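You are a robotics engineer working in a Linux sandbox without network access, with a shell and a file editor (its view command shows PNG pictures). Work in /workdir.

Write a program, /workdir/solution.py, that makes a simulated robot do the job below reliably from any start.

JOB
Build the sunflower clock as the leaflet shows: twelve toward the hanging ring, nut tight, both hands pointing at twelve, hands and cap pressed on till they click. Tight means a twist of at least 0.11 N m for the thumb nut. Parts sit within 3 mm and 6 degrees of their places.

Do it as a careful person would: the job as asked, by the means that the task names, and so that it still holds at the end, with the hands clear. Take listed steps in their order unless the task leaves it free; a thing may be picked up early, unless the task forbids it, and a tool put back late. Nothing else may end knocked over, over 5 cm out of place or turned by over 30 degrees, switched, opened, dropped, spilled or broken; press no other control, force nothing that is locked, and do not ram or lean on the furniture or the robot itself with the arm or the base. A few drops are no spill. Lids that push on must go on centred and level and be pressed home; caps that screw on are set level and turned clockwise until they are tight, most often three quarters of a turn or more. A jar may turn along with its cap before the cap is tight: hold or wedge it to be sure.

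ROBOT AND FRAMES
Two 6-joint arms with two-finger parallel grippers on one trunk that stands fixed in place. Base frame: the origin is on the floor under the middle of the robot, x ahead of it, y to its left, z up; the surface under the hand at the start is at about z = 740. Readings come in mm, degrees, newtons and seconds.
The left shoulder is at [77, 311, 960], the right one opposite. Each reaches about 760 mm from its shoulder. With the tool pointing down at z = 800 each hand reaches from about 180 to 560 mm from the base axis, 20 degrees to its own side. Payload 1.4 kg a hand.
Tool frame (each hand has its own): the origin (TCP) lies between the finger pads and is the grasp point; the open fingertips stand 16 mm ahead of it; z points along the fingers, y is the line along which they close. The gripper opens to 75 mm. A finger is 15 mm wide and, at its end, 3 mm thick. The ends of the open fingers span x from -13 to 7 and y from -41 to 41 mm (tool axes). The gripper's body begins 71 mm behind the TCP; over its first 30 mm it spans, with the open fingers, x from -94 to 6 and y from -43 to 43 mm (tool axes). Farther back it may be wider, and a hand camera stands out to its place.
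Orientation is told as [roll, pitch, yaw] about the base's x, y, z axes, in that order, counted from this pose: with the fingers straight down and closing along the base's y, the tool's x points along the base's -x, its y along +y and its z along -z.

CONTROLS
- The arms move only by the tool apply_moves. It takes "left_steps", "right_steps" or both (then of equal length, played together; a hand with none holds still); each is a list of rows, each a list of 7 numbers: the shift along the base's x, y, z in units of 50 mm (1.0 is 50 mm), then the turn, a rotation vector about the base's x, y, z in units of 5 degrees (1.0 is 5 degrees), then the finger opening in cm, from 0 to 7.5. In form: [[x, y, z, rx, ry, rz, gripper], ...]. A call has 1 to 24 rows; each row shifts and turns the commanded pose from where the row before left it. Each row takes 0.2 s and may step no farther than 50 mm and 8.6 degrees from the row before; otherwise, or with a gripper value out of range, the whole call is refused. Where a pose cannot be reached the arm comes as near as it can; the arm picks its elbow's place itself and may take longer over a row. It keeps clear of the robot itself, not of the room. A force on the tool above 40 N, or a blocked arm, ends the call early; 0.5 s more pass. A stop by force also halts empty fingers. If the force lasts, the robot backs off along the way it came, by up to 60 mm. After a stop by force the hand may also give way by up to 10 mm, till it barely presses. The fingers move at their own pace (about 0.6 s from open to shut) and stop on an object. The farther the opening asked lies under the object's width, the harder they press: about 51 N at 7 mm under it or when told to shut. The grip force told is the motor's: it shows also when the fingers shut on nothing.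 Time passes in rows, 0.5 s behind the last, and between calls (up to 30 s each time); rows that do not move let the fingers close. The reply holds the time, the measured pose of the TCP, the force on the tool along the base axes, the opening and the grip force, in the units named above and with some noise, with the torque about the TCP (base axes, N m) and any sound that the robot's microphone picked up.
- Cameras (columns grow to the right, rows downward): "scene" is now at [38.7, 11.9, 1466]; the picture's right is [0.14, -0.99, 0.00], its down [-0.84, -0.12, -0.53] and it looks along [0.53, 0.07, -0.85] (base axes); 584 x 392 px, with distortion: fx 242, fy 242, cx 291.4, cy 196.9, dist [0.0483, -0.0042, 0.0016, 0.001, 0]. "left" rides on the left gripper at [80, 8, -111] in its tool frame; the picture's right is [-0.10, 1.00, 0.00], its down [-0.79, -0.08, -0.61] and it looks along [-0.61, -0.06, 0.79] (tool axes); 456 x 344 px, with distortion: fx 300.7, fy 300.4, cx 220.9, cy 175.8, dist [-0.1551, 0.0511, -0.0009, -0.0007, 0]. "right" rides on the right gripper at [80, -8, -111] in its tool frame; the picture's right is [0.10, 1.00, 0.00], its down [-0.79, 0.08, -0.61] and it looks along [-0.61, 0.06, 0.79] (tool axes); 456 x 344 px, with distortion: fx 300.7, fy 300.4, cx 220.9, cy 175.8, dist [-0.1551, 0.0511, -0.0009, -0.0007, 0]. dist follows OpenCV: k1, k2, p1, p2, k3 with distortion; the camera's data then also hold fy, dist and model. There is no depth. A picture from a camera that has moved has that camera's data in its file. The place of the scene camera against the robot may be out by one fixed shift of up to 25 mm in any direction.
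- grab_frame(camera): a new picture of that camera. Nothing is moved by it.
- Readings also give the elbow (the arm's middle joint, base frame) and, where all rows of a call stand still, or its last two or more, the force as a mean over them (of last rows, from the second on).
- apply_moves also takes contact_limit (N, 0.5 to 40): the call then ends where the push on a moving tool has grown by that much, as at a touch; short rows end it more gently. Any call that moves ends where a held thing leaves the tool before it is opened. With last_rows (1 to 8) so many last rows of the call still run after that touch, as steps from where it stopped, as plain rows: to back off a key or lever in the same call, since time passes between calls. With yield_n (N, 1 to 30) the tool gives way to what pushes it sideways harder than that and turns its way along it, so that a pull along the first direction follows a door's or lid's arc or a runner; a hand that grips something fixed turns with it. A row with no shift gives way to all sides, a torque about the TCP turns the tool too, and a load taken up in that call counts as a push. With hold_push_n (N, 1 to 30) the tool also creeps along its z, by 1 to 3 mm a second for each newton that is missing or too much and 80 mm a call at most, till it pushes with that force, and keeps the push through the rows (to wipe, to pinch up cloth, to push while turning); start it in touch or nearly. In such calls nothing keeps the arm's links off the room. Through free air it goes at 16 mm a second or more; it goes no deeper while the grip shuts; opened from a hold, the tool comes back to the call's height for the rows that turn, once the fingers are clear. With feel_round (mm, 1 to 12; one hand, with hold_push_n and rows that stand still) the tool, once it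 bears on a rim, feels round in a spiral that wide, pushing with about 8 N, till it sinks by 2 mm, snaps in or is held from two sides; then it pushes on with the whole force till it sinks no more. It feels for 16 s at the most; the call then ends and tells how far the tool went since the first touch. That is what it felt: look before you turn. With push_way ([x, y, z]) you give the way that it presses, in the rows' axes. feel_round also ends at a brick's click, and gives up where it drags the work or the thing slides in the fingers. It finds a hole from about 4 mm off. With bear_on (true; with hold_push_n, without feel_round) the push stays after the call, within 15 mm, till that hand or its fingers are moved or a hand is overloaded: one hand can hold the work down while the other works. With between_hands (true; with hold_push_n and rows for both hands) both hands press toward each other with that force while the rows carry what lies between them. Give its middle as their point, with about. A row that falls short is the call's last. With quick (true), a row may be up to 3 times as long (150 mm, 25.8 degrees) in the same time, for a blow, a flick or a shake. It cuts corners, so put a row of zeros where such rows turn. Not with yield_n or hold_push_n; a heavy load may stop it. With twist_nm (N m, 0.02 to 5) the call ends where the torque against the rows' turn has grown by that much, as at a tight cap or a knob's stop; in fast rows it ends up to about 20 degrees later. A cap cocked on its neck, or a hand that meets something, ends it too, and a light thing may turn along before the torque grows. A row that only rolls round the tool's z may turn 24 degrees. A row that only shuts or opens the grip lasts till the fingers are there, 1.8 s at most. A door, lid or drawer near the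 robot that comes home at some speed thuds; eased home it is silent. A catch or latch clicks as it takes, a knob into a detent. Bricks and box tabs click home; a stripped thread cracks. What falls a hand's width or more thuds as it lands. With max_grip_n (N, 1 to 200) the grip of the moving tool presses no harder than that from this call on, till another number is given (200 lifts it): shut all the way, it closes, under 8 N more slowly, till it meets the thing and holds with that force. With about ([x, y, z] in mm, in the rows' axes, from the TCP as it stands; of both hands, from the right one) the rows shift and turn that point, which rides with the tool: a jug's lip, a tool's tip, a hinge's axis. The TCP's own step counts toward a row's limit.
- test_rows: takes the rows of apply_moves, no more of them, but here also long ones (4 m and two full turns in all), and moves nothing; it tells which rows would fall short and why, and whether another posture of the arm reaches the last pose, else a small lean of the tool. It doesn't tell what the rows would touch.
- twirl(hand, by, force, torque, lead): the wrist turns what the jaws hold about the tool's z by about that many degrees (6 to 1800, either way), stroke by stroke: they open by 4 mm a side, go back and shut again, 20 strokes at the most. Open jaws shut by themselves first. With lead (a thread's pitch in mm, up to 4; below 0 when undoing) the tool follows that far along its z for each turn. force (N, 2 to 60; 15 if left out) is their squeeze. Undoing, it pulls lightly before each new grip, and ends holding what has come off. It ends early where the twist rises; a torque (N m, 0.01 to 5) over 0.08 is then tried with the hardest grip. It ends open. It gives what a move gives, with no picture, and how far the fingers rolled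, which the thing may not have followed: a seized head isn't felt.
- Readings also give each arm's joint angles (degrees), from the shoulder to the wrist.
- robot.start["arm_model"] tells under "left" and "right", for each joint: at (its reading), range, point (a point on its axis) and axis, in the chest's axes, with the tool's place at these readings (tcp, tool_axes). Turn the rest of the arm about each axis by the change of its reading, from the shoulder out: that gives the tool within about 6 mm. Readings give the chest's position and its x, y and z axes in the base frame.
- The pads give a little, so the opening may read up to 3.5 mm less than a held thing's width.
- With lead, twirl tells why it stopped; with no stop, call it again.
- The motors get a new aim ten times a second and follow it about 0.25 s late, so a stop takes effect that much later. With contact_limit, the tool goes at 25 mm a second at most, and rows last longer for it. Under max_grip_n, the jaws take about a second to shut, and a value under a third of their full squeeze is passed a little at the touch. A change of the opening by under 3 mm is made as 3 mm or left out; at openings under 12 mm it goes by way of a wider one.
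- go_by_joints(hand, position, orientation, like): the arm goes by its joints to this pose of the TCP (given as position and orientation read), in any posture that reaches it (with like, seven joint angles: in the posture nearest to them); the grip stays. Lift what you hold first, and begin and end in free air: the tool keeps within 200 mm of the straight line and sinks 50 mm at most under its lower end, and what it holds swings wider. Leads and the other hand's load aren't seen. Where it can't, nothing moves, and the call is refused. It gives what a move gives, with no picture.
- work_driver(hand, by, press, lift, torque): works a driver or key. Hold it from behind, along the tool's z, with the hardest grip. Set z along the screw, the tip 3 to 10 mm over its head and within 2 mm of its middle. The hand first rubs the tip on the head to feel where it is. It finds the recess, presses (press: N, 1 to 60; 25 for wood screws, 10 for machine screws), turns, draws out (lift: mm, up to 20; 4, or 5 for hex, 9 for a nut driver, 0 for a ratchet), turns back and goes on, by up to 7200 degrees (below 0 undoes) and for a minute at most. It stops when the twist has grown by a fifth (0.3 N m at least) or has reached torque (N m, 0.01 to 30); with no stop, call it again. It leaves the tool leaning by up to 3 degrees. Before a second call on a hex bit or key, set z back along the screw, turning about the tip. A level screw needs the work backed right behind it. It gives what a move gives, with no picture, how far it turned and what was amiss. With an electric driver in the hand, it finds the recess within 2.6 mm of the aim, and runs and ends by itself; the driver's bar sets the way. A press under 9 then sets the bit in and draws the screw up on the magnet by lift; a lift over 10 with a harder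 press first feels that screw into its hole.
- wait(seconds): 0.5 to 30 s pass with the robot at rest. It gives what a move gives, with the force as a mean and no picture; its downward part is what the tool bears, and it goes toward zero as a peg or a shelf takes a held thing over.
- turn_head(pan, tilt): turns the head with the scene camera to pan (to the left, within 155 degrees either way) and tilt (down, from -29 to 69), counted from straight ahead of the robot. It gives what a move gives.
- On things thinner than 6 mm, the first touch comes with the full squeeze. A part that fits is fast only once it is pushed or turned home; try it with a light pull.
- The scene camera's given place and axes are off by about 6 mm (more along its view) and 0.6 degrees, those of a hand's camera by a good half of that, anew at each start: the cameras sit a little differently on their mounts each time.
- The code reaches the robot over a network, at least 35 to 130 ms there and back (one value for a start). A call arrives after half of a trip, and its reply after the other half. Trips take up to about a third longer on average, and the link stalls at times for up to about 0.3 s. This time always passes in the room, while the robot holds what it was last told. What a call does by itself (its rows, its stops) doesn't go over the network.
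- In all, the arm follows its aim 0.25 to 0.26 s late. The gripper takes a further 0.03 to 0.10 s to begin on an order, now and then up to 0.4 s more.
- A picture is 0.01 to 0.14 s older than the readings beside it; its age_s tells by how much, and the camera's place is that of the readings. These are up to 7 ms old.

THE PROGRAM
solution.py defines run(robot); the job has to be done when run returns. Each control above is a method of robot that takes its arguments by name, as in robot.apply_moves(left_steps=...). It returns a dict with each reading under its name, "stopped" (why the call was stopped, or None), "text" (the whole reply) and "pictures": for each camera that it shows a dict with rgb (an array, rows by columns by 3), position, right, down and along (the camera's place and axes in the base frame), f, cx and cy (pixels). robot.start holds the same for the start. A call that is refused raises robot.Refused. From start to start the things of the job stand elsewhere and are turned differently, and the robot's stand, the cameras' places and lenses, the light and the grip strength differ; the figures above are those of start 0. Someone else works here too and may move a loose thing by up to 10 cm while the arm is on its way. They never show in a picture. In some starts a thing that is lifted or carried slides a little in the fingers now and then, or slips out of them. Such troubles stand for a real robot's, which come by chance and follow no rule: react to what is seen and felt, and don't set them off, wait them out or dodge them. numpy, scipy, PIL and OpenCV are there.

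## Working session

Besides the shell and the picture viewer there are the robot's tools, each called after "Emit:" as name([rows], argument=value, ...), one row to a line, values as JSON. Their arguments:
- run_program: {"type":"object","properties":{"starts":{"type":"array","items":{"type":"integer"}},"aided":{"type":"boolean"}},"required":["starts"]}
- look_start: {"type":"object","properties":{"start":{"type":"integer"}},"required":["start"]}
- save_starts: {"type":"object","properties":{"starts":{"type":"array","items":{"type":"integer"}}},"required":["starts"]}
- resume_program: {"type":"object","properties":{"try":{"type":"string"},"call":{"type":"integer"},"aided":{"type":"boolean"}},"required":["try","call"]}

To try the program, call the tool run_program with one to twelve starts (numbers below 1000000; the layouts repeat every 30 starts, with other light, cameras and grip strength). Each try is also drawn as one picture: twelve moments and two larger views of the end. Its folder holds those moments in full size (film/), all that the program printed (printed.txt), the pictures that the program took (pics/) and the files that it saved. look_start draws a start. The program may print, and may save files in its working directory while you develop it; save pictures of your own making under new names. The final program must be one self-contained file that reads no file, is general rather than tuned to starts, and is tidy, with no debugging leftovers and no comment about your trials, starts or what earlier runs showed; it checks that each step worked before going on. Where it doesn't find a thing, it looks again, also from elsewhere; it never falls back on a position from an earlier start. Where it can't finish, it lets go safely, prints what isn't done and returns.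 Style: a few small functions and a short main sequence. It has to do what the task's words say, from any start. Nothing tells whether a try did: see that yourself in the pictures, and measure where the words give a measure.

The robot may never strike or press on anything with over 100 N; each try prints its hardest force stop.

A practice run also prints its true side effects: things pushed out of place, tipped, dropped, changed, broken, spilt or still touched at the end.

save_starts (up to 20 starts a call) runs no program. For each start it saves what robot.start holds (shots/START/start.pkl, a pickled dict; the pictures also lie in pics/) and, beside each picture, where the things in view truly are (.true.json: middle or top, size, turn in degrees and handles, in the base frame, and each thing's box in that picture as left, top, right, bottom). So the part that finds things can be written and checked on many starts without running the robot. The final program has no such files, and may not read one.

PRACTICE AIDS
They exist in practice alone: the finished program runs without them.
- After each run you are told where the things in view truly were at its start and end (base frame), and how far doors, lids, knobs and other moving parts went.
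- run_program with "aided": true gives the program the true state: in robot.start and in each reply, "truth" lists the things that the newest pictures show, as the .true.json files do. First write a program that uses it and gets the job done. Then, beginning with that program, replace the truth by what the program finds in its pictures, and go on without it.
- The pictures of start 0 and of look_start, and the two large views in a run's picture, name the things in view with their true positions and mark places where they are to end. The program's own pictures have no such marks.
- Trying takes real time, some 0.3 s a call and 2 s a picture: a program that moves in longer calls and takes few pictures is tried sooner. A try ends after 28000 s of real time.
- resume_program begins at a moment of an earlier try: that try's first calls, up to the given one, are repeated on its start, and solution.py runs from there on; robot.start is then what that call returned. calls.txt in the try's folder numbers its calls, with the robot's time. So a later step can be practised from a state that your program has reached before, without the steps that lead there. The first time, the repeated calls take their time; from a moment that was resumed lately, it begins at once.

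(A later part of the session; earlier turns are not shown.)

```bash
cd /workdir && ls && wc -l src/*.py dev/*.py && cat src/a_geometry.py
```

```text
dev
pics
runs
shots
solution.py
src
start0
   128 src/a_geometry.py
   115 src/b_shapes.py
   242 src/c_vision.py
   146 src/d_arm.py
   302 src/e_bench.py
   192 src/f_steps.py
    17 dev/an1.py
    18 dev/build.py
    23 dev/cal1.py
    41 dev/cal2.py
    20 dev/cal3.py
    38 dev/cal4.py
    24 dev/cal5.py
    11 dev/crop.py
    22 dev/e1.py
     5 dev/e2.py
    14 dev/e3.py
   129 dev/fit0.py
    38 dev/fits.py
    33 dev/kin.py
    14 dev/kin0.py
  1302 dev/lib.py
    55 dev/mock.py
    16 dev/mont.py
   177 dev/shim.py
    44 dev/t1.py
    56 dev/t2.py
    46 dev/traces.py
    46 dev/truecam.py
    29 dev/ts.py
    21 dev/ts2.py
    22 dev/util.py
  3386 total
"""Builds the sunflower clock: petals, face, thumb nut, hour hand, minute hand, cap.

Lengths are in mm and angles in degrees; a pose is a 4 x 4 matrix in the base frame.
"""
import functools
import itertools
from collections import namedtuple
from operator import itemgetter

import cv2
import numpy as np
from numpy.linalg import inv, norm
from scipy.ndimage import gaussian_filter1d
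from scipy.spatial import ConvexHull
from scipy.spatial.transform import Rotation

TABLE, BOARD = 740.0, 749.0
SIDES = {"left": 1, "right": -1}
second = itemgetter(1)


class Missed(Exception):
    """A step did not work out as it should."""


# ---------------------------------------------------------------- poses and joints

def frame(place=(0, 0, 0), yaw=0.0, pitch=0.0, roll=0.0):
    cy, cp, cr = np.cos(np.radians([yaw, pitch, roll]))
    sy, sp, sr = np.sin(np.radians([yaw, pitch, roll]))
    return np.array([[cy * cp, cy * sp * sr - sy * cr, cy * sp * cr + sy * sr, place[0]],
                     [sy * cp, sy * sp * sr + cy * cr, sy * sp * cr - cy * sr, place[1]],
                     [-sp, cp * sr, cp * cr, place[2]], [0, 0, 0, 1]])


FLIP = frame(pitch=180)
TIP = np.array([2.0, 0, 16])  # middle of the fingertips in the tool frame


def carry(pose, points):
    return np.asarray(points) @ pose[:3, :3].T + pose[:3, 3]


def raised(pose, height):
    return frame((0, 0, height)) @ pose


def level(pose, height):
    return frame((*pose[:2, 3], height), heading(pose))


def unit(vectors):
    return vectors / norm(vectors, axis=-1, keepdims=True)


def wrap(angle, period=360):
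    return (angle + period / 2) % period - period / 2


def bearing(vector):
    return np.degrees(np.arctan2(vector[1], vector[0]))


def heading(pose):
    return bearing(pose[:2, 0])


def tilt(pose):
    return np.degrees(np.arccos(np.clip(pose[2, 2], -1, 1)))


def apart(a, b):
    return norm(a[:2, 3] - b[:2, 3])


def nudge(pose, change):
    """The pose shifted and turned (rotation vector) along its own axes."""
    step = frame(change[:3])
    step[:3, :3] = Rotation.from_rotvec(change[3:], degrees=True).as_matrix()
    return pose @ step


def gap(a, b):
    """The change that nudges pose a into pose b."""
    step = inv(a) @ b
    return np.r_[step[:3, 3], Rotation.from_matrix(step[:3, :3]).as_rotvec(degrees=True)]


def between(a, b, share):
    return nudge(a, share * gap(a, b))


def shoulder(side):
    return np.array([60.0, 300 * SIDES[side], 960])


def tool_pose(side, q):
    """Joints: swing, shoulder, elbow, wrist pitch, wrist roll, spin."""
    return (frame(shoulder(side), q[0]) @ frame((20, 0, 0), pitch=q[1]) @ frame((0, 0, 264), pitch=q[2] - 90)
            @ frame((245, 0, 60), pitch=q[3] - 90) @ frame((0, 0, -74), roll=q[4]) @ frame(yaw=q[5])
            @ frame((-44, 0, -166.3)) @ FLIP)


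def joints_for(side, pose):
    """The joints that give a tool pose. The arm is never quite stretched: it falls short instead."""
    wrist = carry(pose, (-44, 0, -166.3)) - shoulder(side)
    swing = bearing(wrist)
    turn = frame(yaw=-swing) @ pose @ FLIP
    pitch = np.arctan2(turn[0, 2], turn[2, 2])
    roll, spin = -np.arcsin(turn[1, 2]), np.arctan2(turn[1, 0], turn[1, 1])
    fore, up = np.hypot(245, 60), wrist[2] + 74 * np.cos(pitch)
    out = min(norm(wrist[:2]) - 20 + 74 * np.sin(pitch), np.sqrt(501 ** 2 - up ** 2))
    bend = np.arccos((out ** 2 + up ** 2 - 264 ** 2 - fore ** 2) / (2 * 264 * fore))
    lift = np.arctan2(out, up) - np.arctan2(fore * np.sin(bend), 264 + fore * np.cos(bend))
    elbow = bend + np.arctan2(60, 245)
    return np.r_[swing, np.degrees([lift, elbow, pitch - lift - elbow + np.pi, roll, spin])]


def joint_margin(q):
    """How many degrees the joint nearest to its limit has left."""
    return min(q[1] + 20, q[2] - 43, 160 - q[2], 85 - abs(q[3]), 80 - abs(q[4]), 112 - abs(q[5]))


def rates(function, at):
    """The Jacobian of a function."""
    base = function(at)
    return np.column_stack([(function(at + 1e-3 * e) - base) * 1e3 for e in np.eye(len(at))])
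```

```bash
cd /workdir && cat src/b_shapes.py src/c_vision.py
```

```text
# ---------------------------------------------------------------- shapes of the parts

class Shape:
    """A body made of convex solids, each given as (colour, corner points)."""

    def __init__(self, solids, spacing=2.0):
        self.solids = solids
        self.colours = np.array([colour for colour, _ in solids])
        self.points = np.vstack([points for _, points in solids])
        self.radius = norm(self.points, axis=1).max()
        hulls = [ConvexHull(points) for _, points in solids]
        planes = [np.unique(hull.equations.round(5), axis=0) for hull in hulls]
        self.first = np.cumsum([0] + [len(p) for p in planes[:-1]])
        self.planes = np.vstack(planes).astype(np.float32)
        self.marks = np.array([[*mark, k] for k, hull in enumerate(hulls) for mark in edge_marks(hull, spacing)])

    def cast(self, eye, rays):
        """Distance and colour of the first solid that each ray meets, in the shape's own axes."""
        normals = self.planes[:, :3]
        slope = rays.astype(np.float32) @ normals.T
        slope[slope == 0] = 1e-9
        reach = -(normals @ eye + self.planes[:, 3]).astype(np.float32) / slope
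        enter = np.maximum.reduceat(np.where(slope < 0, reach, 0), self.first, axis=1)
        leave = np.minimum.reduceat(np.where(slope > 0, reach, np.inf), self.first, axis=1)
        enter[enter >= leave] = np.inf
        return enter.min(1), self.colours[enter.argmin(1)]


def edge_marks(hull, spacing):
    """Points along a solid's edges, each with the edge's direction and its two faces' normals."""
    for i, neighbours in enumerate(hull.neighbors):
        for j in neighbours[neighbours > i]:
            one, other = hull.equations[[i, j], :3]
            if one @ other < 0.9999:
                a, b = hull.points[np.intersect1d(hull.simplices[i], hull.simplices[j])]
                count = max(1, round(norm(b - a) / spacing))
                for share in (np.arange(count) + 0.5) / count:
                    yield [*(a + share * (b - a)), *unit(b - a), *one, *other]


def slab(half_outline, low, high, yaw=0.0):
    """A prism whose outline is mirrored in its x axis."""
    corners = [(x, y * s, z) for x, y in half_outline for s in (1, -1) for z in (low, high)]
    return carry(frame(yaw=yaw), np.unique(corners, axis=0))


def box(*ranges):
    return np.array(list(itertools.product(*ranges)), float)


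def lathe(*profile, sides=24):
    angles = np.arange(sides) * 2 * np.pi / sides
    return np.array([(r * np.cos(a), r * np.sin(a), z) for r, z in profile for a in angles])


def clock_hand(colour, blade, bore):
    return Shape([(colour, lathe((9, 0), (9, 8.5), (8.5, 9))), (colour, slab(blade, 0, 3)),
                  ("hole", lathe((bore, 8.9), (bore, 9.05), sides=12))], 1.5)


@functools.cache
def fingers(opening):
    levels = [(16, -2, 0, 3.0), (-10.5, -27, 0.4, 7.5), (-55, -69, 22, 26)]
    solids = []
    for s in (1, -1):
        rings = [[(x, s * (opening / 2 + y), z) for x, y in ((far, inner), (6, inner), (6, outer), (far, inner + 1))]
                 for z, far, inner, outer in levels]
        solids += [("dark", np.array(rings[0] + rings[1])), ("dark", np.array(rings[1] + rings[2]))]
    return Shape(solids)


PALM = Shape([("palm", box((-94, 10), (-70, 70), (-110, -46)))], 50)
CAMERA = box((58, 102), (-30, 30), (-133, -89))
TRAY = Shape([("grey", box((-170, 170), (-420, 420), (TABLE - BOARD, 0)))], 8)
ROUND_TRAY = Shape([("leaflet", box((180, 400), (-215, 215), (0, 300))),
                    ("counter", box((-400, 400), (-900, -585), (0, 220)))], 500)
STAND = Shape([("stand", box((0, 175), (-700, 700), (0, 895)))], 500)

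# The clock's origin is the middle of the star's top, with x toward the hanging ring.
STAR = BOARD + 24
RING = np.array([135.0, 0, -3])
SLOTS = [frame(yaw=22.5 + 45 * k) @ frame((84.8, 0, 0)) for k in range(8)]
BACK_SHAPE = Shape(
    [("foot", lathe((87, -24), (87, -5.5), sides=32)), ("orange", lathe((98.1, -5.5), (98.1, 0), sides=48)),
     ("green", np.vstack([slab([(33.15, 11.15)], 0, 7.35, 22.5 + 45 * k) for k in range(8)])),
     ("boss", box((-7.8, 7.8), (-7.8, 7.8), (7.35, 23))), ("metal", lathe((4.3, 23), (4.3, 38.7), sides=12)),
     ("metal", lathe((3, 38.7), (3, 50), sides=12)), ("metal", lathe((2, 50), (2, 66), sides=12))]
    + [("orange", slab([(125, 0), (113, 12.4), (102, 20.2), (90, 26.5)], -5.5, 0, 45 * k)) for k in range(8)]
    + [("green", slab([(34.9, 2.4), (59.15, 16.07)], 0, 7.35, 45 * k)) for k in range(8)], 2.5)
PETAL_SHAPE = Shape([
    ("yellow", slab([(-50, 9.85), (-21.6, 6.7)], 0, 10)),
    ("yellow", slab([(-21.6, 11.4), (-8.9, 19.5), (7.9, 22.4), (25.7, 18.4), (40.1, 9), (50, 0)], 0, 10))])
FACE_SHAPE = Shape([("brown", lathe((66, 0), (66, 5), sides=64)), ("brown", lathe((18, 5), (18, 18))),
                    ("hole", box((-8.4, 8.4), (-8.4, 8.4), (17.9, 18.05)))])
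NUT_SHAPE = Shape([("brass", lathe((13.3, 0), (14, 0.7), (14, 8.3), (13.3, 9), sides=32)),
                   ("hole", lathe((5, 8.9), (5, 9.05), sides=16))])
HOUR_SHAPE = clock_hand("green", [(6, 2.9), (24.3, 6), (40, 0)], 3.2)
MINUTE_SHAPE = clock_hand("white", [(6, 3), (38, 4), (60, 0)], 2.2)
CAP_SHAPE = Shape([("red", lathe((7.3, 0), (7.5, 7), (7.5, 9.2), (4, 12)))], 1.5)

# yaws: the turns to look for; hold: where the fingertips go to grip it; turns: how the hand may stand to it;
# touches: where a fingertip may drag it
Part = namedtuple("Part", "name shape colour yaws width hold turns touches")
ALL_ROUND, ALONG, ORIGIN = range(0, 360, 15), (0, -25, 25, 180, 155, 205), np.zeros(3)
BACK = Part("clock back", BACK_SHAPE, "green", range(0, 45, 5), 16, np.array([0, 0, 11]), (0, 90, 180, 270),
            lathe((75, 0), sides=8))
PETAL = Part("petal", PETAL_SHAPE, "yellow", ALL_ROUND, 45, np.array([8, 0, 0]), (180, 0),
             np.vstack([box((8, -10, 28, -38), [0], [10]), box([8], (-11, 11), [10])]))
FACE = Part("face", FACE_SHAPE, "brown", [0], 36, np.array([0, 0, 5]), ALL_ROUND, lathe((42, 5), sides=8))
NUT = Part("thumb nut", NUT_SHAPE, "brass", [0], 28, ORIGIN, [0], box([0], [0], [9]))
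HOUR = Part("hour hand", HOUR_SHAPE, "green", ALL_ROUND, 18, ORIGIN, ALONG, box([0], [0], [9]))
MINUTE = Part("minute hand", MINUTE_SHAPE, "white", range(0, 360, 10), 18, ORIGIN, ALONG, box([0], [0], [9]))
CAP = Part("cap", CAP_SHAPE, "red", [0], 15, ORIGIN, [0], box([0], [0], [12]))

# ---------------------------------------------------------------- seeing

def ramp(value, zero, one):
    return np.clip((value - zero) / (one - zero), 0, 1)


TINTS = {  # how much a hue, saturation and brightness look like each colour, from 0 to 1
    "yellow": lambda h, s, v: (ramp(h, 39, 49) + ramp(h, 49, 57) / 4) * ramp(h, 88, 70) * ramp(s * v, 0.1, 0.65),
    "green": lambda h, s, v: ramp(h, 50, 90) * ramp(h, 180, 150) * ramp(s, 0.1, 0.28),
    "orange": lambda h, s, v: ramp(h, 70, 48) * ramp(h, 10, 22) * ramp(s, 0.15, 0.85),
    "brass": lambda h, s, v: ramp(h, 70, 52) * ramp(h, 28, 38) * ramp(s, 0.3, 0.75) * ramp(v, 1.3, 0.5),
    "brown": lambda h, s, v: ramp(h, 44, 28) * ramp(h, -25, -5) * ramp(s, 0.08, 0.3) * ramp(v, 0.8, 0.45),
    "red": lambda h, s, v: ramp(abs(h), 20, 6) * ramp(s, 0.25, 0.65),
    "white": lambda h, s, v: ramp(v, 0.3, 1.0) * ramp(s, 0.45, 0.2),
    "grey": lambda h, s, v: ramp(s, 0.32, 0.2) * ramp(v, 0.15, 0.22) * ramp(v, 0.66, 0.56),
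    "dark": lambda h, s, v: ramp(v, 0.6, 0.15) * ramp(s, 0.8, 0.3),
    "hole": lambda h, s, v: 1 - v ** 0.4,
}


def tint(rgb, colour):
    h, s, v = np.moveaxis(cv2.cvtColor(np.float32(rgb), cv2.COLOR_RGB2HSV), -1, 0)
    return TINTS[colour](wrap(h - 90) + 90, s, v)


def white_balance(picture):
    rgb = picture["rgb"] / 255
    grey = rgb[(tint(rgb, "grey") > 0.5) & (rgb.max(2) > 0.3)]
    return np.median(grey[:, 1:2] / grey, axis=0) if len(grey) > 500 else np.ones(3)


def camera_pose(picture):
    pose = frame(picture["position"])
    pose[:3, :3] = Rotation.from_matrix(np.c_[picture["right"], picture["down"], picture["along"]]).as_matrix()
    return pose


class View:
    """A picture, the pose it was taken from, and the (shape, pose) pairs known to stand in it."""

    def __init__(self, picture, gains, pose, things=()):
        rgb = np.float32(picture["rgb"]) / 255
        self.rgb = np.float32(np.clip(rgb * (gains + (1 - gains) * ramp(rgb, 0.9, 1)), 0, 1))
        self.focal = np.array([picture["f"], picture.get("fy", picture["f"])])
        self.centre = np.array([picture["cx"], picture["cy"]])
        self.distortion = picture.get("dist", np.zeros(5))
        self.pose, self.things = pose, list(things)

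    @property
    def eye(self):
        return self.pose[:3, 3]

    def project(self, points):
        local = carry(inv(self.pose), points)
        x, y = np.moveaxis(np.clip(local[..., :2] / np.maximum(local[..., 2:], 1e-3), -3, 3), -1, 0)
        k1, k2, p1, p2, k3 = self.distortion
        rr = np.minimum(x * x + y * y, 3)
        scale = 1 + rr * (k1 + rr * (k2 + rr * k3))
        return np.stack([x * scale + 2 * p1 * x * y + p2 * (rr + 2 * x * x),
                         y * scale + 2 * p2 * x * y + p1 * (rr + 2 * y * y)], -1) * self.focal + self.centre

    def sample(self, pixels):
        return cv2.remap(self.rgb, np.float32(pixels), None, cv2.INTER_CUBIC,
                         borderMode=cv2.BORDER_REPLICATE).clip(0, 1)

    def covers(self, pixels):
        return np.all((pixels > 4) & (pixels < np.array(self.rgb.shape[1::-1]) - 5), axis=-1)

    def cast(self, points, extra=()):
        """Along the rays through the points: how far behind each the first thing lies, and its colour."""
        rays = points - self.eye
        ways = unit(rays)
        depth, colour = np.full(len(rays), np.inf), np.full(len(rays), "", "U8")
        for shape, pose in [*self.things, *extra]:
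            eye = carry(inv(pose), self.eye)
            near = np.flatnonzero((ways @ (self.eye - pose[:3, 3])) ** 2 > eye @ eye - shape.radius ** 2)
            distance, hit = shape.cast(eye, ways[near] @ pose[:3, :3])
            first = distance < depth[near]
            depth[near[first]], colour[near[first]] = distance[first], hit[first]
        return depth - norm(rays, axis=1), colour

    def look_up(self, points, extra=()):
        """The colours at a 2-D array of points, and which of them can be seen."""
        pixels = self.project(points)
        free = self.cast(points.reshape(-1, 3), extra)[0].reshape(points.shape[:2]) > -8
        return self.sample(pixels), self.covers(pixels) & free


def outline(view, shape, pose):
    """The marks on a shape's visible outline, with their colours and outward normals in the picture."""
    points = carry(pose, shape.marks[:, :3])
    way, one, other = (shape.marks[:, i:i + 3] @ pose[:3, :3].T for i in (3, 6, 9))
    rays = points - view.eye
    index = np.flatnonzero(((one * rays).sum(1) * (other * rays).sum(1) < 0) & view.covers(view.project(points)))
    points, rays, way = points[index], rays[index], way[index]
    out = unit(np.cross(rays, way))
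    out *= (np.sign((out * (one + other)[index]).sum(1)) * (rays @ view.pose[:3, 2]) / view.focal[0])[:, None]
    colours = shape.colours[shape.marks[index, 12].astype(int)]
    keep = np.isin(colours, [*TINTS, "metal"])
    for offset, allowance in ((-2.5, 10), (-1, 4), (1, 10), (3, 10)):
        behind, seen = view.cast(points + offset * out, [(shape, pose)])
        keep &= ((seen == colours) == (offset < 0)) & (behind > -allowance - 3 * norm(offset * out, axis=1))
    pixels = view.project(points)
    normals = unit(view.project(points + 0.1 * way) - pixels)[:, ::-1] * [1, -1]
    normals *= np.sign((normals * (view.project(points + out) - pixels)).sum(1))[:, None]
    return shape.marks[index[keep], :3], colours[keep], pixels[keep], normals[keep]


def find_edges(view, colours, pixels, normals, reach):
    """Along each normal: the offset in pixels at which the colour ends, and how sure that is."""
    steps = np.arange(-reach - 3, reach + 3.01, 0.5)
    lines = pixels[:, None] + steps[:, None] * normals[:, None]
    strips = sum(view.sample(lines + k * normals[:, None, ::-1] * [1, -1]) for k in (-1, 0, 1)) / 3
    drop = np.full(strips.shape[:2], 0.12)
    for colour in set(colours) - {"metal"}:
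        own = tint(strips[colours == colour], colour)
        drop[colours == colour] = -6.3 * gaussian_filter1d(own, 2.5, axis=1, order=1)
    slope = norm(gaussian_filter1d(strips, 1.2, axis=1, order=1), axis=2)
    peak = (slope >= np.roll(slope, 1, 1)) & (slope > np.roll(slope, -1, 1)) & (abs(steps) <= reach)
    best = (peak * drop * np.sqrt(slope) * np.exp(-0.5 * (steps / reach) ** 2)).argmax(1).clip(1, len(steps) - 2)
    row = np.arange(len(best))
    before, at, after = (slope[row, best + k] for k in (-1, 0, 1))
    fine = np.clip((before - after) / np.minimum(before - 2 * at + after, -1e-9), -1, 1) / 4
    return steps[best] + fine, ramp(drop[row, best], 0.02, 0.16) * ramp(at, 0.003, 0.012) * peak[row, best]


def edge_terms(view, shape, pose, reach):
    """Per outline mark: how it moves with the pose, how far off it is, and its weight."""
    marks, colours, pixels, normals = outline(view, shape, pose)
    if len(marks) == 0:
        return np.zeros((0, 8))
    slopes = rates(lambda change: (view.project(carry(nudge(pose, change), marks)) * normals).sum(1), np.zeros(6))
    return np.column_stack([slopes, *find_edges(view, colours, pixels, normals, reach)])


def fit(views, shape, guess, slack, reaches=(12, 8, 5, 3, 2, 2), start=None):
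    """The pose near a guess that lays the shape's outline on the pictures' edges, and the share that agrees."""
    pose, pull = guess if start is None else start, np.diag(1 / np.square(slack))
    for reach in reaches:
        terms = np.vstack([edge_terms(view, shape, pose, reach) for view in views])
        if len(terms) < 12:
            return pose, 0.0
        slopes, offsets, sure = terms[:, :6], terms[:, 6], terms[:, 7]
        change, back = np.zeros(6), gap(pose, guess)
        for scale in np.geomspace(reach, reach / 5, 6):
            weights = sure / (1 + ((offsets - slopes @ change) / scale) ** 2) ** 2
            change = np.linalg.solve(slopes.T @ (slopes * weights[:, None]) + pull,
                                     slopes.T @ (weights * offsets) + pull @ back)
        pose = nudge(pose, change)
    return pose, float(np.mean((sure > 0.2) & (abs(offsets - slopes @ change) < 1)))


def stencil(shape, colour, yaw, slant, step):
    """What a shape covers of a plan view, seen at a slant, and a band round that."""
    solids = [carry(frame(yaw=yaw), points) for own, points in shape.solids if own == colour]
    flat = [(points[:, :2] + points[:, 2:] * slant) / step for points in solids]
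    band = max(2, round(6 / step))
    half = int(max(abs(points).max() for points in flat)) + band + 2
    inner = np.zeros((2 * half + 1, 2 * half + 1), np.uint8)
    for points in flat:
        cv2.fillConvexPoly(inner, cv2.convexHull(np.int32((points + half) * 16)), 1, shift=4)
    grown = cv2.dilate(inner, cv2.getStructuringElement(cv2.MORPH_ELLIPSE, (2 * band + 1, 2 * band + 1)))
    return np.float32(inner), np.float32(grown - inner)


def search(view, shape, colour, yaws, middle, half, step):
    """Yields (score, pose), best first, where the picture, laid flat, has a patch of that colour and shape."""
    x, y = np.meshgrid(*(np.arange(-reach, reach, step) for reach in half))
    points = np.stack([x, y, 0 * x], -1) + middle
    rgb, seen = view.look_up(points)
    seen = cv2.erode(np.float32(seen), np.ones((5, 5)))
    wide = np.ones((int(shape.points[:, 1].max() / step) * 2 + 5,) * 2)
    own = cv2.morphologyEx(np.float32(tint(rgb, colour)), cv2.MORPH_TOPHAT, wide) * seen
    ray = middle - view.eye
    scores = []
    for yaw in yaws:
        means = []
        for mask in stencil(shape, colour, yaw, ray[:2] / max(-ray[2], 20), step):
            total, area = (cv2.filter2D(image, -1, mask, borderType=cv2.BORDER_CONSTANT) for image in (own, seen))
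            means.append((total / np.maximum(area, 0.5), area / mask.sum()))
        scores.append((means[0][0] - means[1][0]) * ramp(means[0][1], 0.2, 0.8) * ramp(means[1][1], 0.1, 0.5))
    best, turn = np.max(scores, 0), np.argmax(scores, 0)
    while best.max() > 0:
        at = np.unravel_index(best.argmax(), best.shape)
        pose = frame(points[at], yaws[turn[at]])
        yield float(best[at]), pose
        best[norm(carry(inv(pose), points) / (1.3, 0.8, 1), axis=2) < shape.radius] = 0


def spot(view, part, middle, half, step, count, resting):
    """The likeliest few (pose, score) pairs of a part; resting(pose) tells the height and slack it has there."""
    found = []
    reaches = np.geomspace(2 + 6 * view.focal[0] / norm(middle - view.eye), 2, 5)
    for score, pose in itertools.islice(search(view, part.shape, part.colour, part.yaws, middle, half, step), count):
        height, slack = resting(pose)
        ray = pose[:3, 3] - view.eye
        pose[:3, 3] += ray * (height - pose[2, 3]) / ray[2]
        guesses = [pose, pose @ frame((10, 0, 0), 180)] if part is PETAL else [pose]
        pose, share = max((fit([view], part.shape, guess, slack, reaches) for guess in guesses), key=second)
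        if part is FACE:
            pose, match = toward_twelve(view, pose)
            share *= ramp(match, 0.2, 0.5)
        found.append((pose, min(2 * score, 1) * share))
    return sorted(found, key=second, reverse=True)


def toward_ring(view, clock):
    """A clock pose, turned so that it points at the hanging ring."""
    circles = np.array([lathe((radius, 0)) + RING for radius in (12, 5, 19)])
    shifted = np.vstack([circles + (x, y, 0) for x in (-2, 0, 2) for y in (-2, 0, 2)])

    def contrast(pose):
        rgb, seen = view.look_up(carry(pose, shifted))
        on, inside, outside = np.moveaxis(rgb[..., 2].reshape(9, 3, -1), 1, 0)
        return np.mean(on - np.maximum(inside, outside), axis=1).max() * seen.mean()

    return max((clock @ frame(yaw=yaw) for yaw in range(0, 360, 45)), key=contrast)


@functools.cache
def dial():
    """Points in rings round the face, and how light its numerals and its pointer make each."""
    drawing, font = np.zeros((700, 700), np.float32), cv2.FONT_HERSHEY_SIMPLEX
    for hour in range(1, 13):
        width, height = cv2.getTextSize(str(hour), font, 2.6, 10)[0]
        x, y = 350 + 258 * np.sin(hour * np.pi / 6), 350 - 258 * np.cos(hour * np.pi / 6)
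        cv2.putText(drawing, str(hour), (int(x - width / 2) + 3, int(y + height / 2) - 4), font, 2.6, 1, 10)
    cv2.fillConvexPoly(drawing, np.array([(350, 145), (325, 190), (375, 190)]), 1)
    points = np.array([lathe((radius, 5.5), sides=720) for radius in range(28, 63)])
    pixels = np.float32(350 - 5 * points[..., 1::-1])
    light = cv2.remap(cv2.GaussianBlur(drawing, (0, 0), 5), pixels, None, cv2.INTER_LINEAR)
    return points, light - light.mean()


def toward_twelve(view, face):
    """A face pose, turned so that it points at the twelve, and how well the numerals match."""
    points, drawn = dial()
    rgb, seen = view.look_up(carry(face, points))
    light = (rgb[..., 2] - rgb[..., 2][seen].sum() / max(seen.sum(), 1)) * seen
    match = np.fft.irfft(np.fft.rfft(light) * np.fft.rfft(drawn).conj()).sum(0)
    return face @ frame(yaw=match.argmax() / 2), match.max() / (norm(light) * norm(drawn) + 1e-9)
```

```bash
cd /workdir && cat src/d_arm.py
```

```text
# ---------------------------------------------------------------- moving

CRUISE = 885.0  # height of the tool between places
STIFFNESS = np.array([80, 80, 80, 20, 20, 10]) * 1000 * np.radians(1) ** 2  # N mm for one degree squared
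FRICTION = np.array([[-0.5, -1.9, -1.1, -1.15, -0.75, -0.7], [0.5, 1.3, 1.1, 1.15, 0.75, 0.7]])
LIMITS = np.array([140, 110, 170, 85.5, 85, 116])


class Arm:
    """An arm whose readings are off by errors, and whose aim has to lead them against friction."""

    def __init__(self, robot, side):
        self.robot, self.side = robot, side
        self.errors, self.leads = np.zeros(12), FRICTION.copy()
        self.read(robot.start)
        self.aim, self.opening = self.joints, 75.0
        self.held, self.hold = None, None
        picture = robot.start["pictures"][side]
        self.gains = white_balance(picture)
        self.mount = self.told_mount = inv(self.pose) @ camera_pose(picture)

    @property
    def pose(self):
        return self.pose_at(self.joints, self.errors)

    def pose_at(self, q, errors):
        """The tool's true pose at some joint readings; its place and its turn each have six errors."""
        pose = tool_pose(self.side, q + errors[6:])
        pose[:3, 3] = tool_pose(self.side, q + errors[:6])[:3, 3]
        return pose

    def joints_at(self, pose):
        """The joint readings that bring the tool truly to a pose."""
        q = joints_for(self.side, pose)
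        pose = tool_pose(self.side, np.clip(q, -LIMITS, LIMITS))
        for _ in range(3):
            told, true = tool_pose(self.side, q), self.pose_at(q, self.errors)
            better = told @ inv(true) @ pose
            better[:, 3] = (told - true + pose)[:, 3]
            q = joints_for(self.side, better)
        return np.clip(q, -LIMITS, LIMITS)

    def read(self, reply):
        s, side = SIDES[self.side], self.side
        a = reply[side + "_joint angles"]
        q = np.array([-s * a[0], a[1], a[3], a[4], s * (a[5] - 90), s * a[6]])
        miss = reply[side + "_position"] - tool_pose(side, q)[:3, 3]
        self.joints = q + np.linalg.pinv(rates(lambda x: tool_pose(side, x)[:3, 3], q)) @ miss
        self.width, self.force = reply[side + "_width"], np.array(reply[side + "_wrist_force"])
        self.clicked = "click" in reply["text"]

    def play(self, aims, rest=1):
        """Sends the aim through a list of joint vectors, a row each where the step allows."""
        poses, rows = [tool_pose(self.side, q) for q in (self.aim, *aims, *[aims[-1]] * rest)], []
        for a, b in zip(poses, poses[1:]):
            shift, turn = b[:3, 3] - a[:3, 3], a[:3, :3] @ gap(a, b)[3:]
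            count = int(max(norm(shift) / 49, norm(turn) / 8.5)) + 1
            rows += [[*(shift / count / 50), *(turn / count / 5), self.opening / 10]] * count
        self.aim = aims[-1]
        for first in range(0, len(rows), 24):
            reply = self.robot.apply_moves(**{self.side + "_steps": np.array(rows[first:first + 24]).tolist()})
            self.read(reply)
            if reply["stopped"] or "now the measured one" in reply["text"]:
                self.aim = self.joints
                raise Missed(f"the {self.side} arm was stopped: {reply['stopped']}")

    def follow(self, path, rest=1, learn=True):
        """Takes the joints along a path, and learns how far each one lags."""
        aims, aim, last, run = [], self.aim, self.joints, np.zeros(6)
        for q in path:
            step = np.where(abs(q - last) > np.where((q - last) * run > 0, 0, 0.06), q - last, 0)
            run = np.where(step * run < 0, 0, run) + step
            aim = np.where(step != 0, q + np.where(step > 0, self.leads[1], self.leads[0]), aim)
            last = last + step
            aims.append(aim)
        self.play(aims, rest)
        if learn:
            lag = np.clip(self.aim - self.joints, FRICTION - 0.8, FRICTION + 0.8)
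            self.leads += (run * [[-1], [1]] > 1) * (lag - self.leads) / 2

    def edge(self, point, shift, turn=0.0):
        """Shifts a point of the tool a little: sideways and round with the wrist, down with the shoulder."""
        def place(q):
            pose = self.pose_at(q, self.errors)
            return np.r_[carry(pose, point), wrap(heading(pose) - facing)]

        facing, step, lag = heading(self.pose), np.zeros(6), self.aim - self.joints
        slopes = rates(place, self.joints)
        step[1] = shift[2] / slopes[2, 1]
        step[3:] = np.linalg.solve(slopes[[0, 1, 3], 3:], (np.r_[shift, turn] - slopes @ step)[[0, 1, 3]])
        step[5] *= turn != 0
        step[3:5] = np.linalg.solve(slopes[:2, 3:5], shift[:2] - slopes[:2, [1, 5]] @ step[[1, 5]])
        lead = 0.7 * np.where(step > 0, self.leads[1], self.leads[0])
        step += np.where((abs(step) > 0.04) & ((lead - lag) * step > 0), lead - lag, 0)
        self.play([self.aim + step], rest=0)

    def push(self, force, rest=1):
        """Bears down with a force in newtons, without a sideways part."""
        give = -force * rates(lambda q: tool_pose(self.side, q)[2:3, 3], self.joints)[0] / STIFFNESS
        end = self.joints + give + np.clip(give, *self.leads)
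        self.play(np.linspace(self.aim, end, int(abs(end - self.aim).max() / 1.5) + 2)[1:], rest)

    def line(self, start, end, speed):
        """The joints along a straight way, which slows down toward its end."""
        change = gap(start, end)
        count = int(max(norm(change[:3]) / speed, norm(change[3:]) / 6) * 1.5) + 1
        shares = np.sin(np.arange(1, count + 1) / count * np.pi / 2)
        return [self.joints_at(between(start, end, share)) for share in shares]

    def slide(self, pose, speed=20, **options):
        self.follow(self.line(self.pose, pose, speed), **options)

    def travel(self, pose):
        """Goes up, over at cruising height, and down to a pose."""
        over = [raised(end, max(0, CRUISE - end[2, 3])) for end in (self.pose, pose)]
        start, end = (joints_for(self.side, p) for p in over)
        count = int(max(apart(*over) / 40, abs(end - start).max() / 7)) + 1
        across = [tool_pose(self.side, q) for q in np.linspace(start, end, count + 1)[1:]]
        self.follow(self.line(self.pose, over[0], 40)
                    + [self.joints_at(raised(p, max(0, CRUISE - p[2, 3]))) for p in across]
                    + self.line(over[1], pose, 40))

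    def park(self):
        away = frame((270, 440 * SIDES[self.side], 1010), pitch=-15) @ FLIP
        if apart(self.pose, away) > 25:
            self.travel(away)

    def set_opening(self, opening):
        self.opening = opening
        self.play([self.aim], rest=1)

    def look(self, things=()):
        picture = self.robot.grab_frame(camera=self.side)["pictures"][self.side]
        self.joints = joints_for(self.side, camera_pose(picture) @ inv(self.told_mount))
        own = [(fingers(round(self.width)), self.pose), (PALM, self.pose)]
        return View(picture, self.gains, self.pose @ self.mount, [*own, *things])

    def find_fingers(self):
        """Finds out how the camera sits, from where it sees the open fingers."""
        view = self.look()
        shape = view.things.pop(0)[0]
        seen, share = fit([view], shape, self.pose, (5, 5, 5, 0.3, 0.3, 0.3), (20, 12, 8, 5, 3, 2, 2))
        if share > 0.4:
            self.mount = inv(seen) @ view.pose
```

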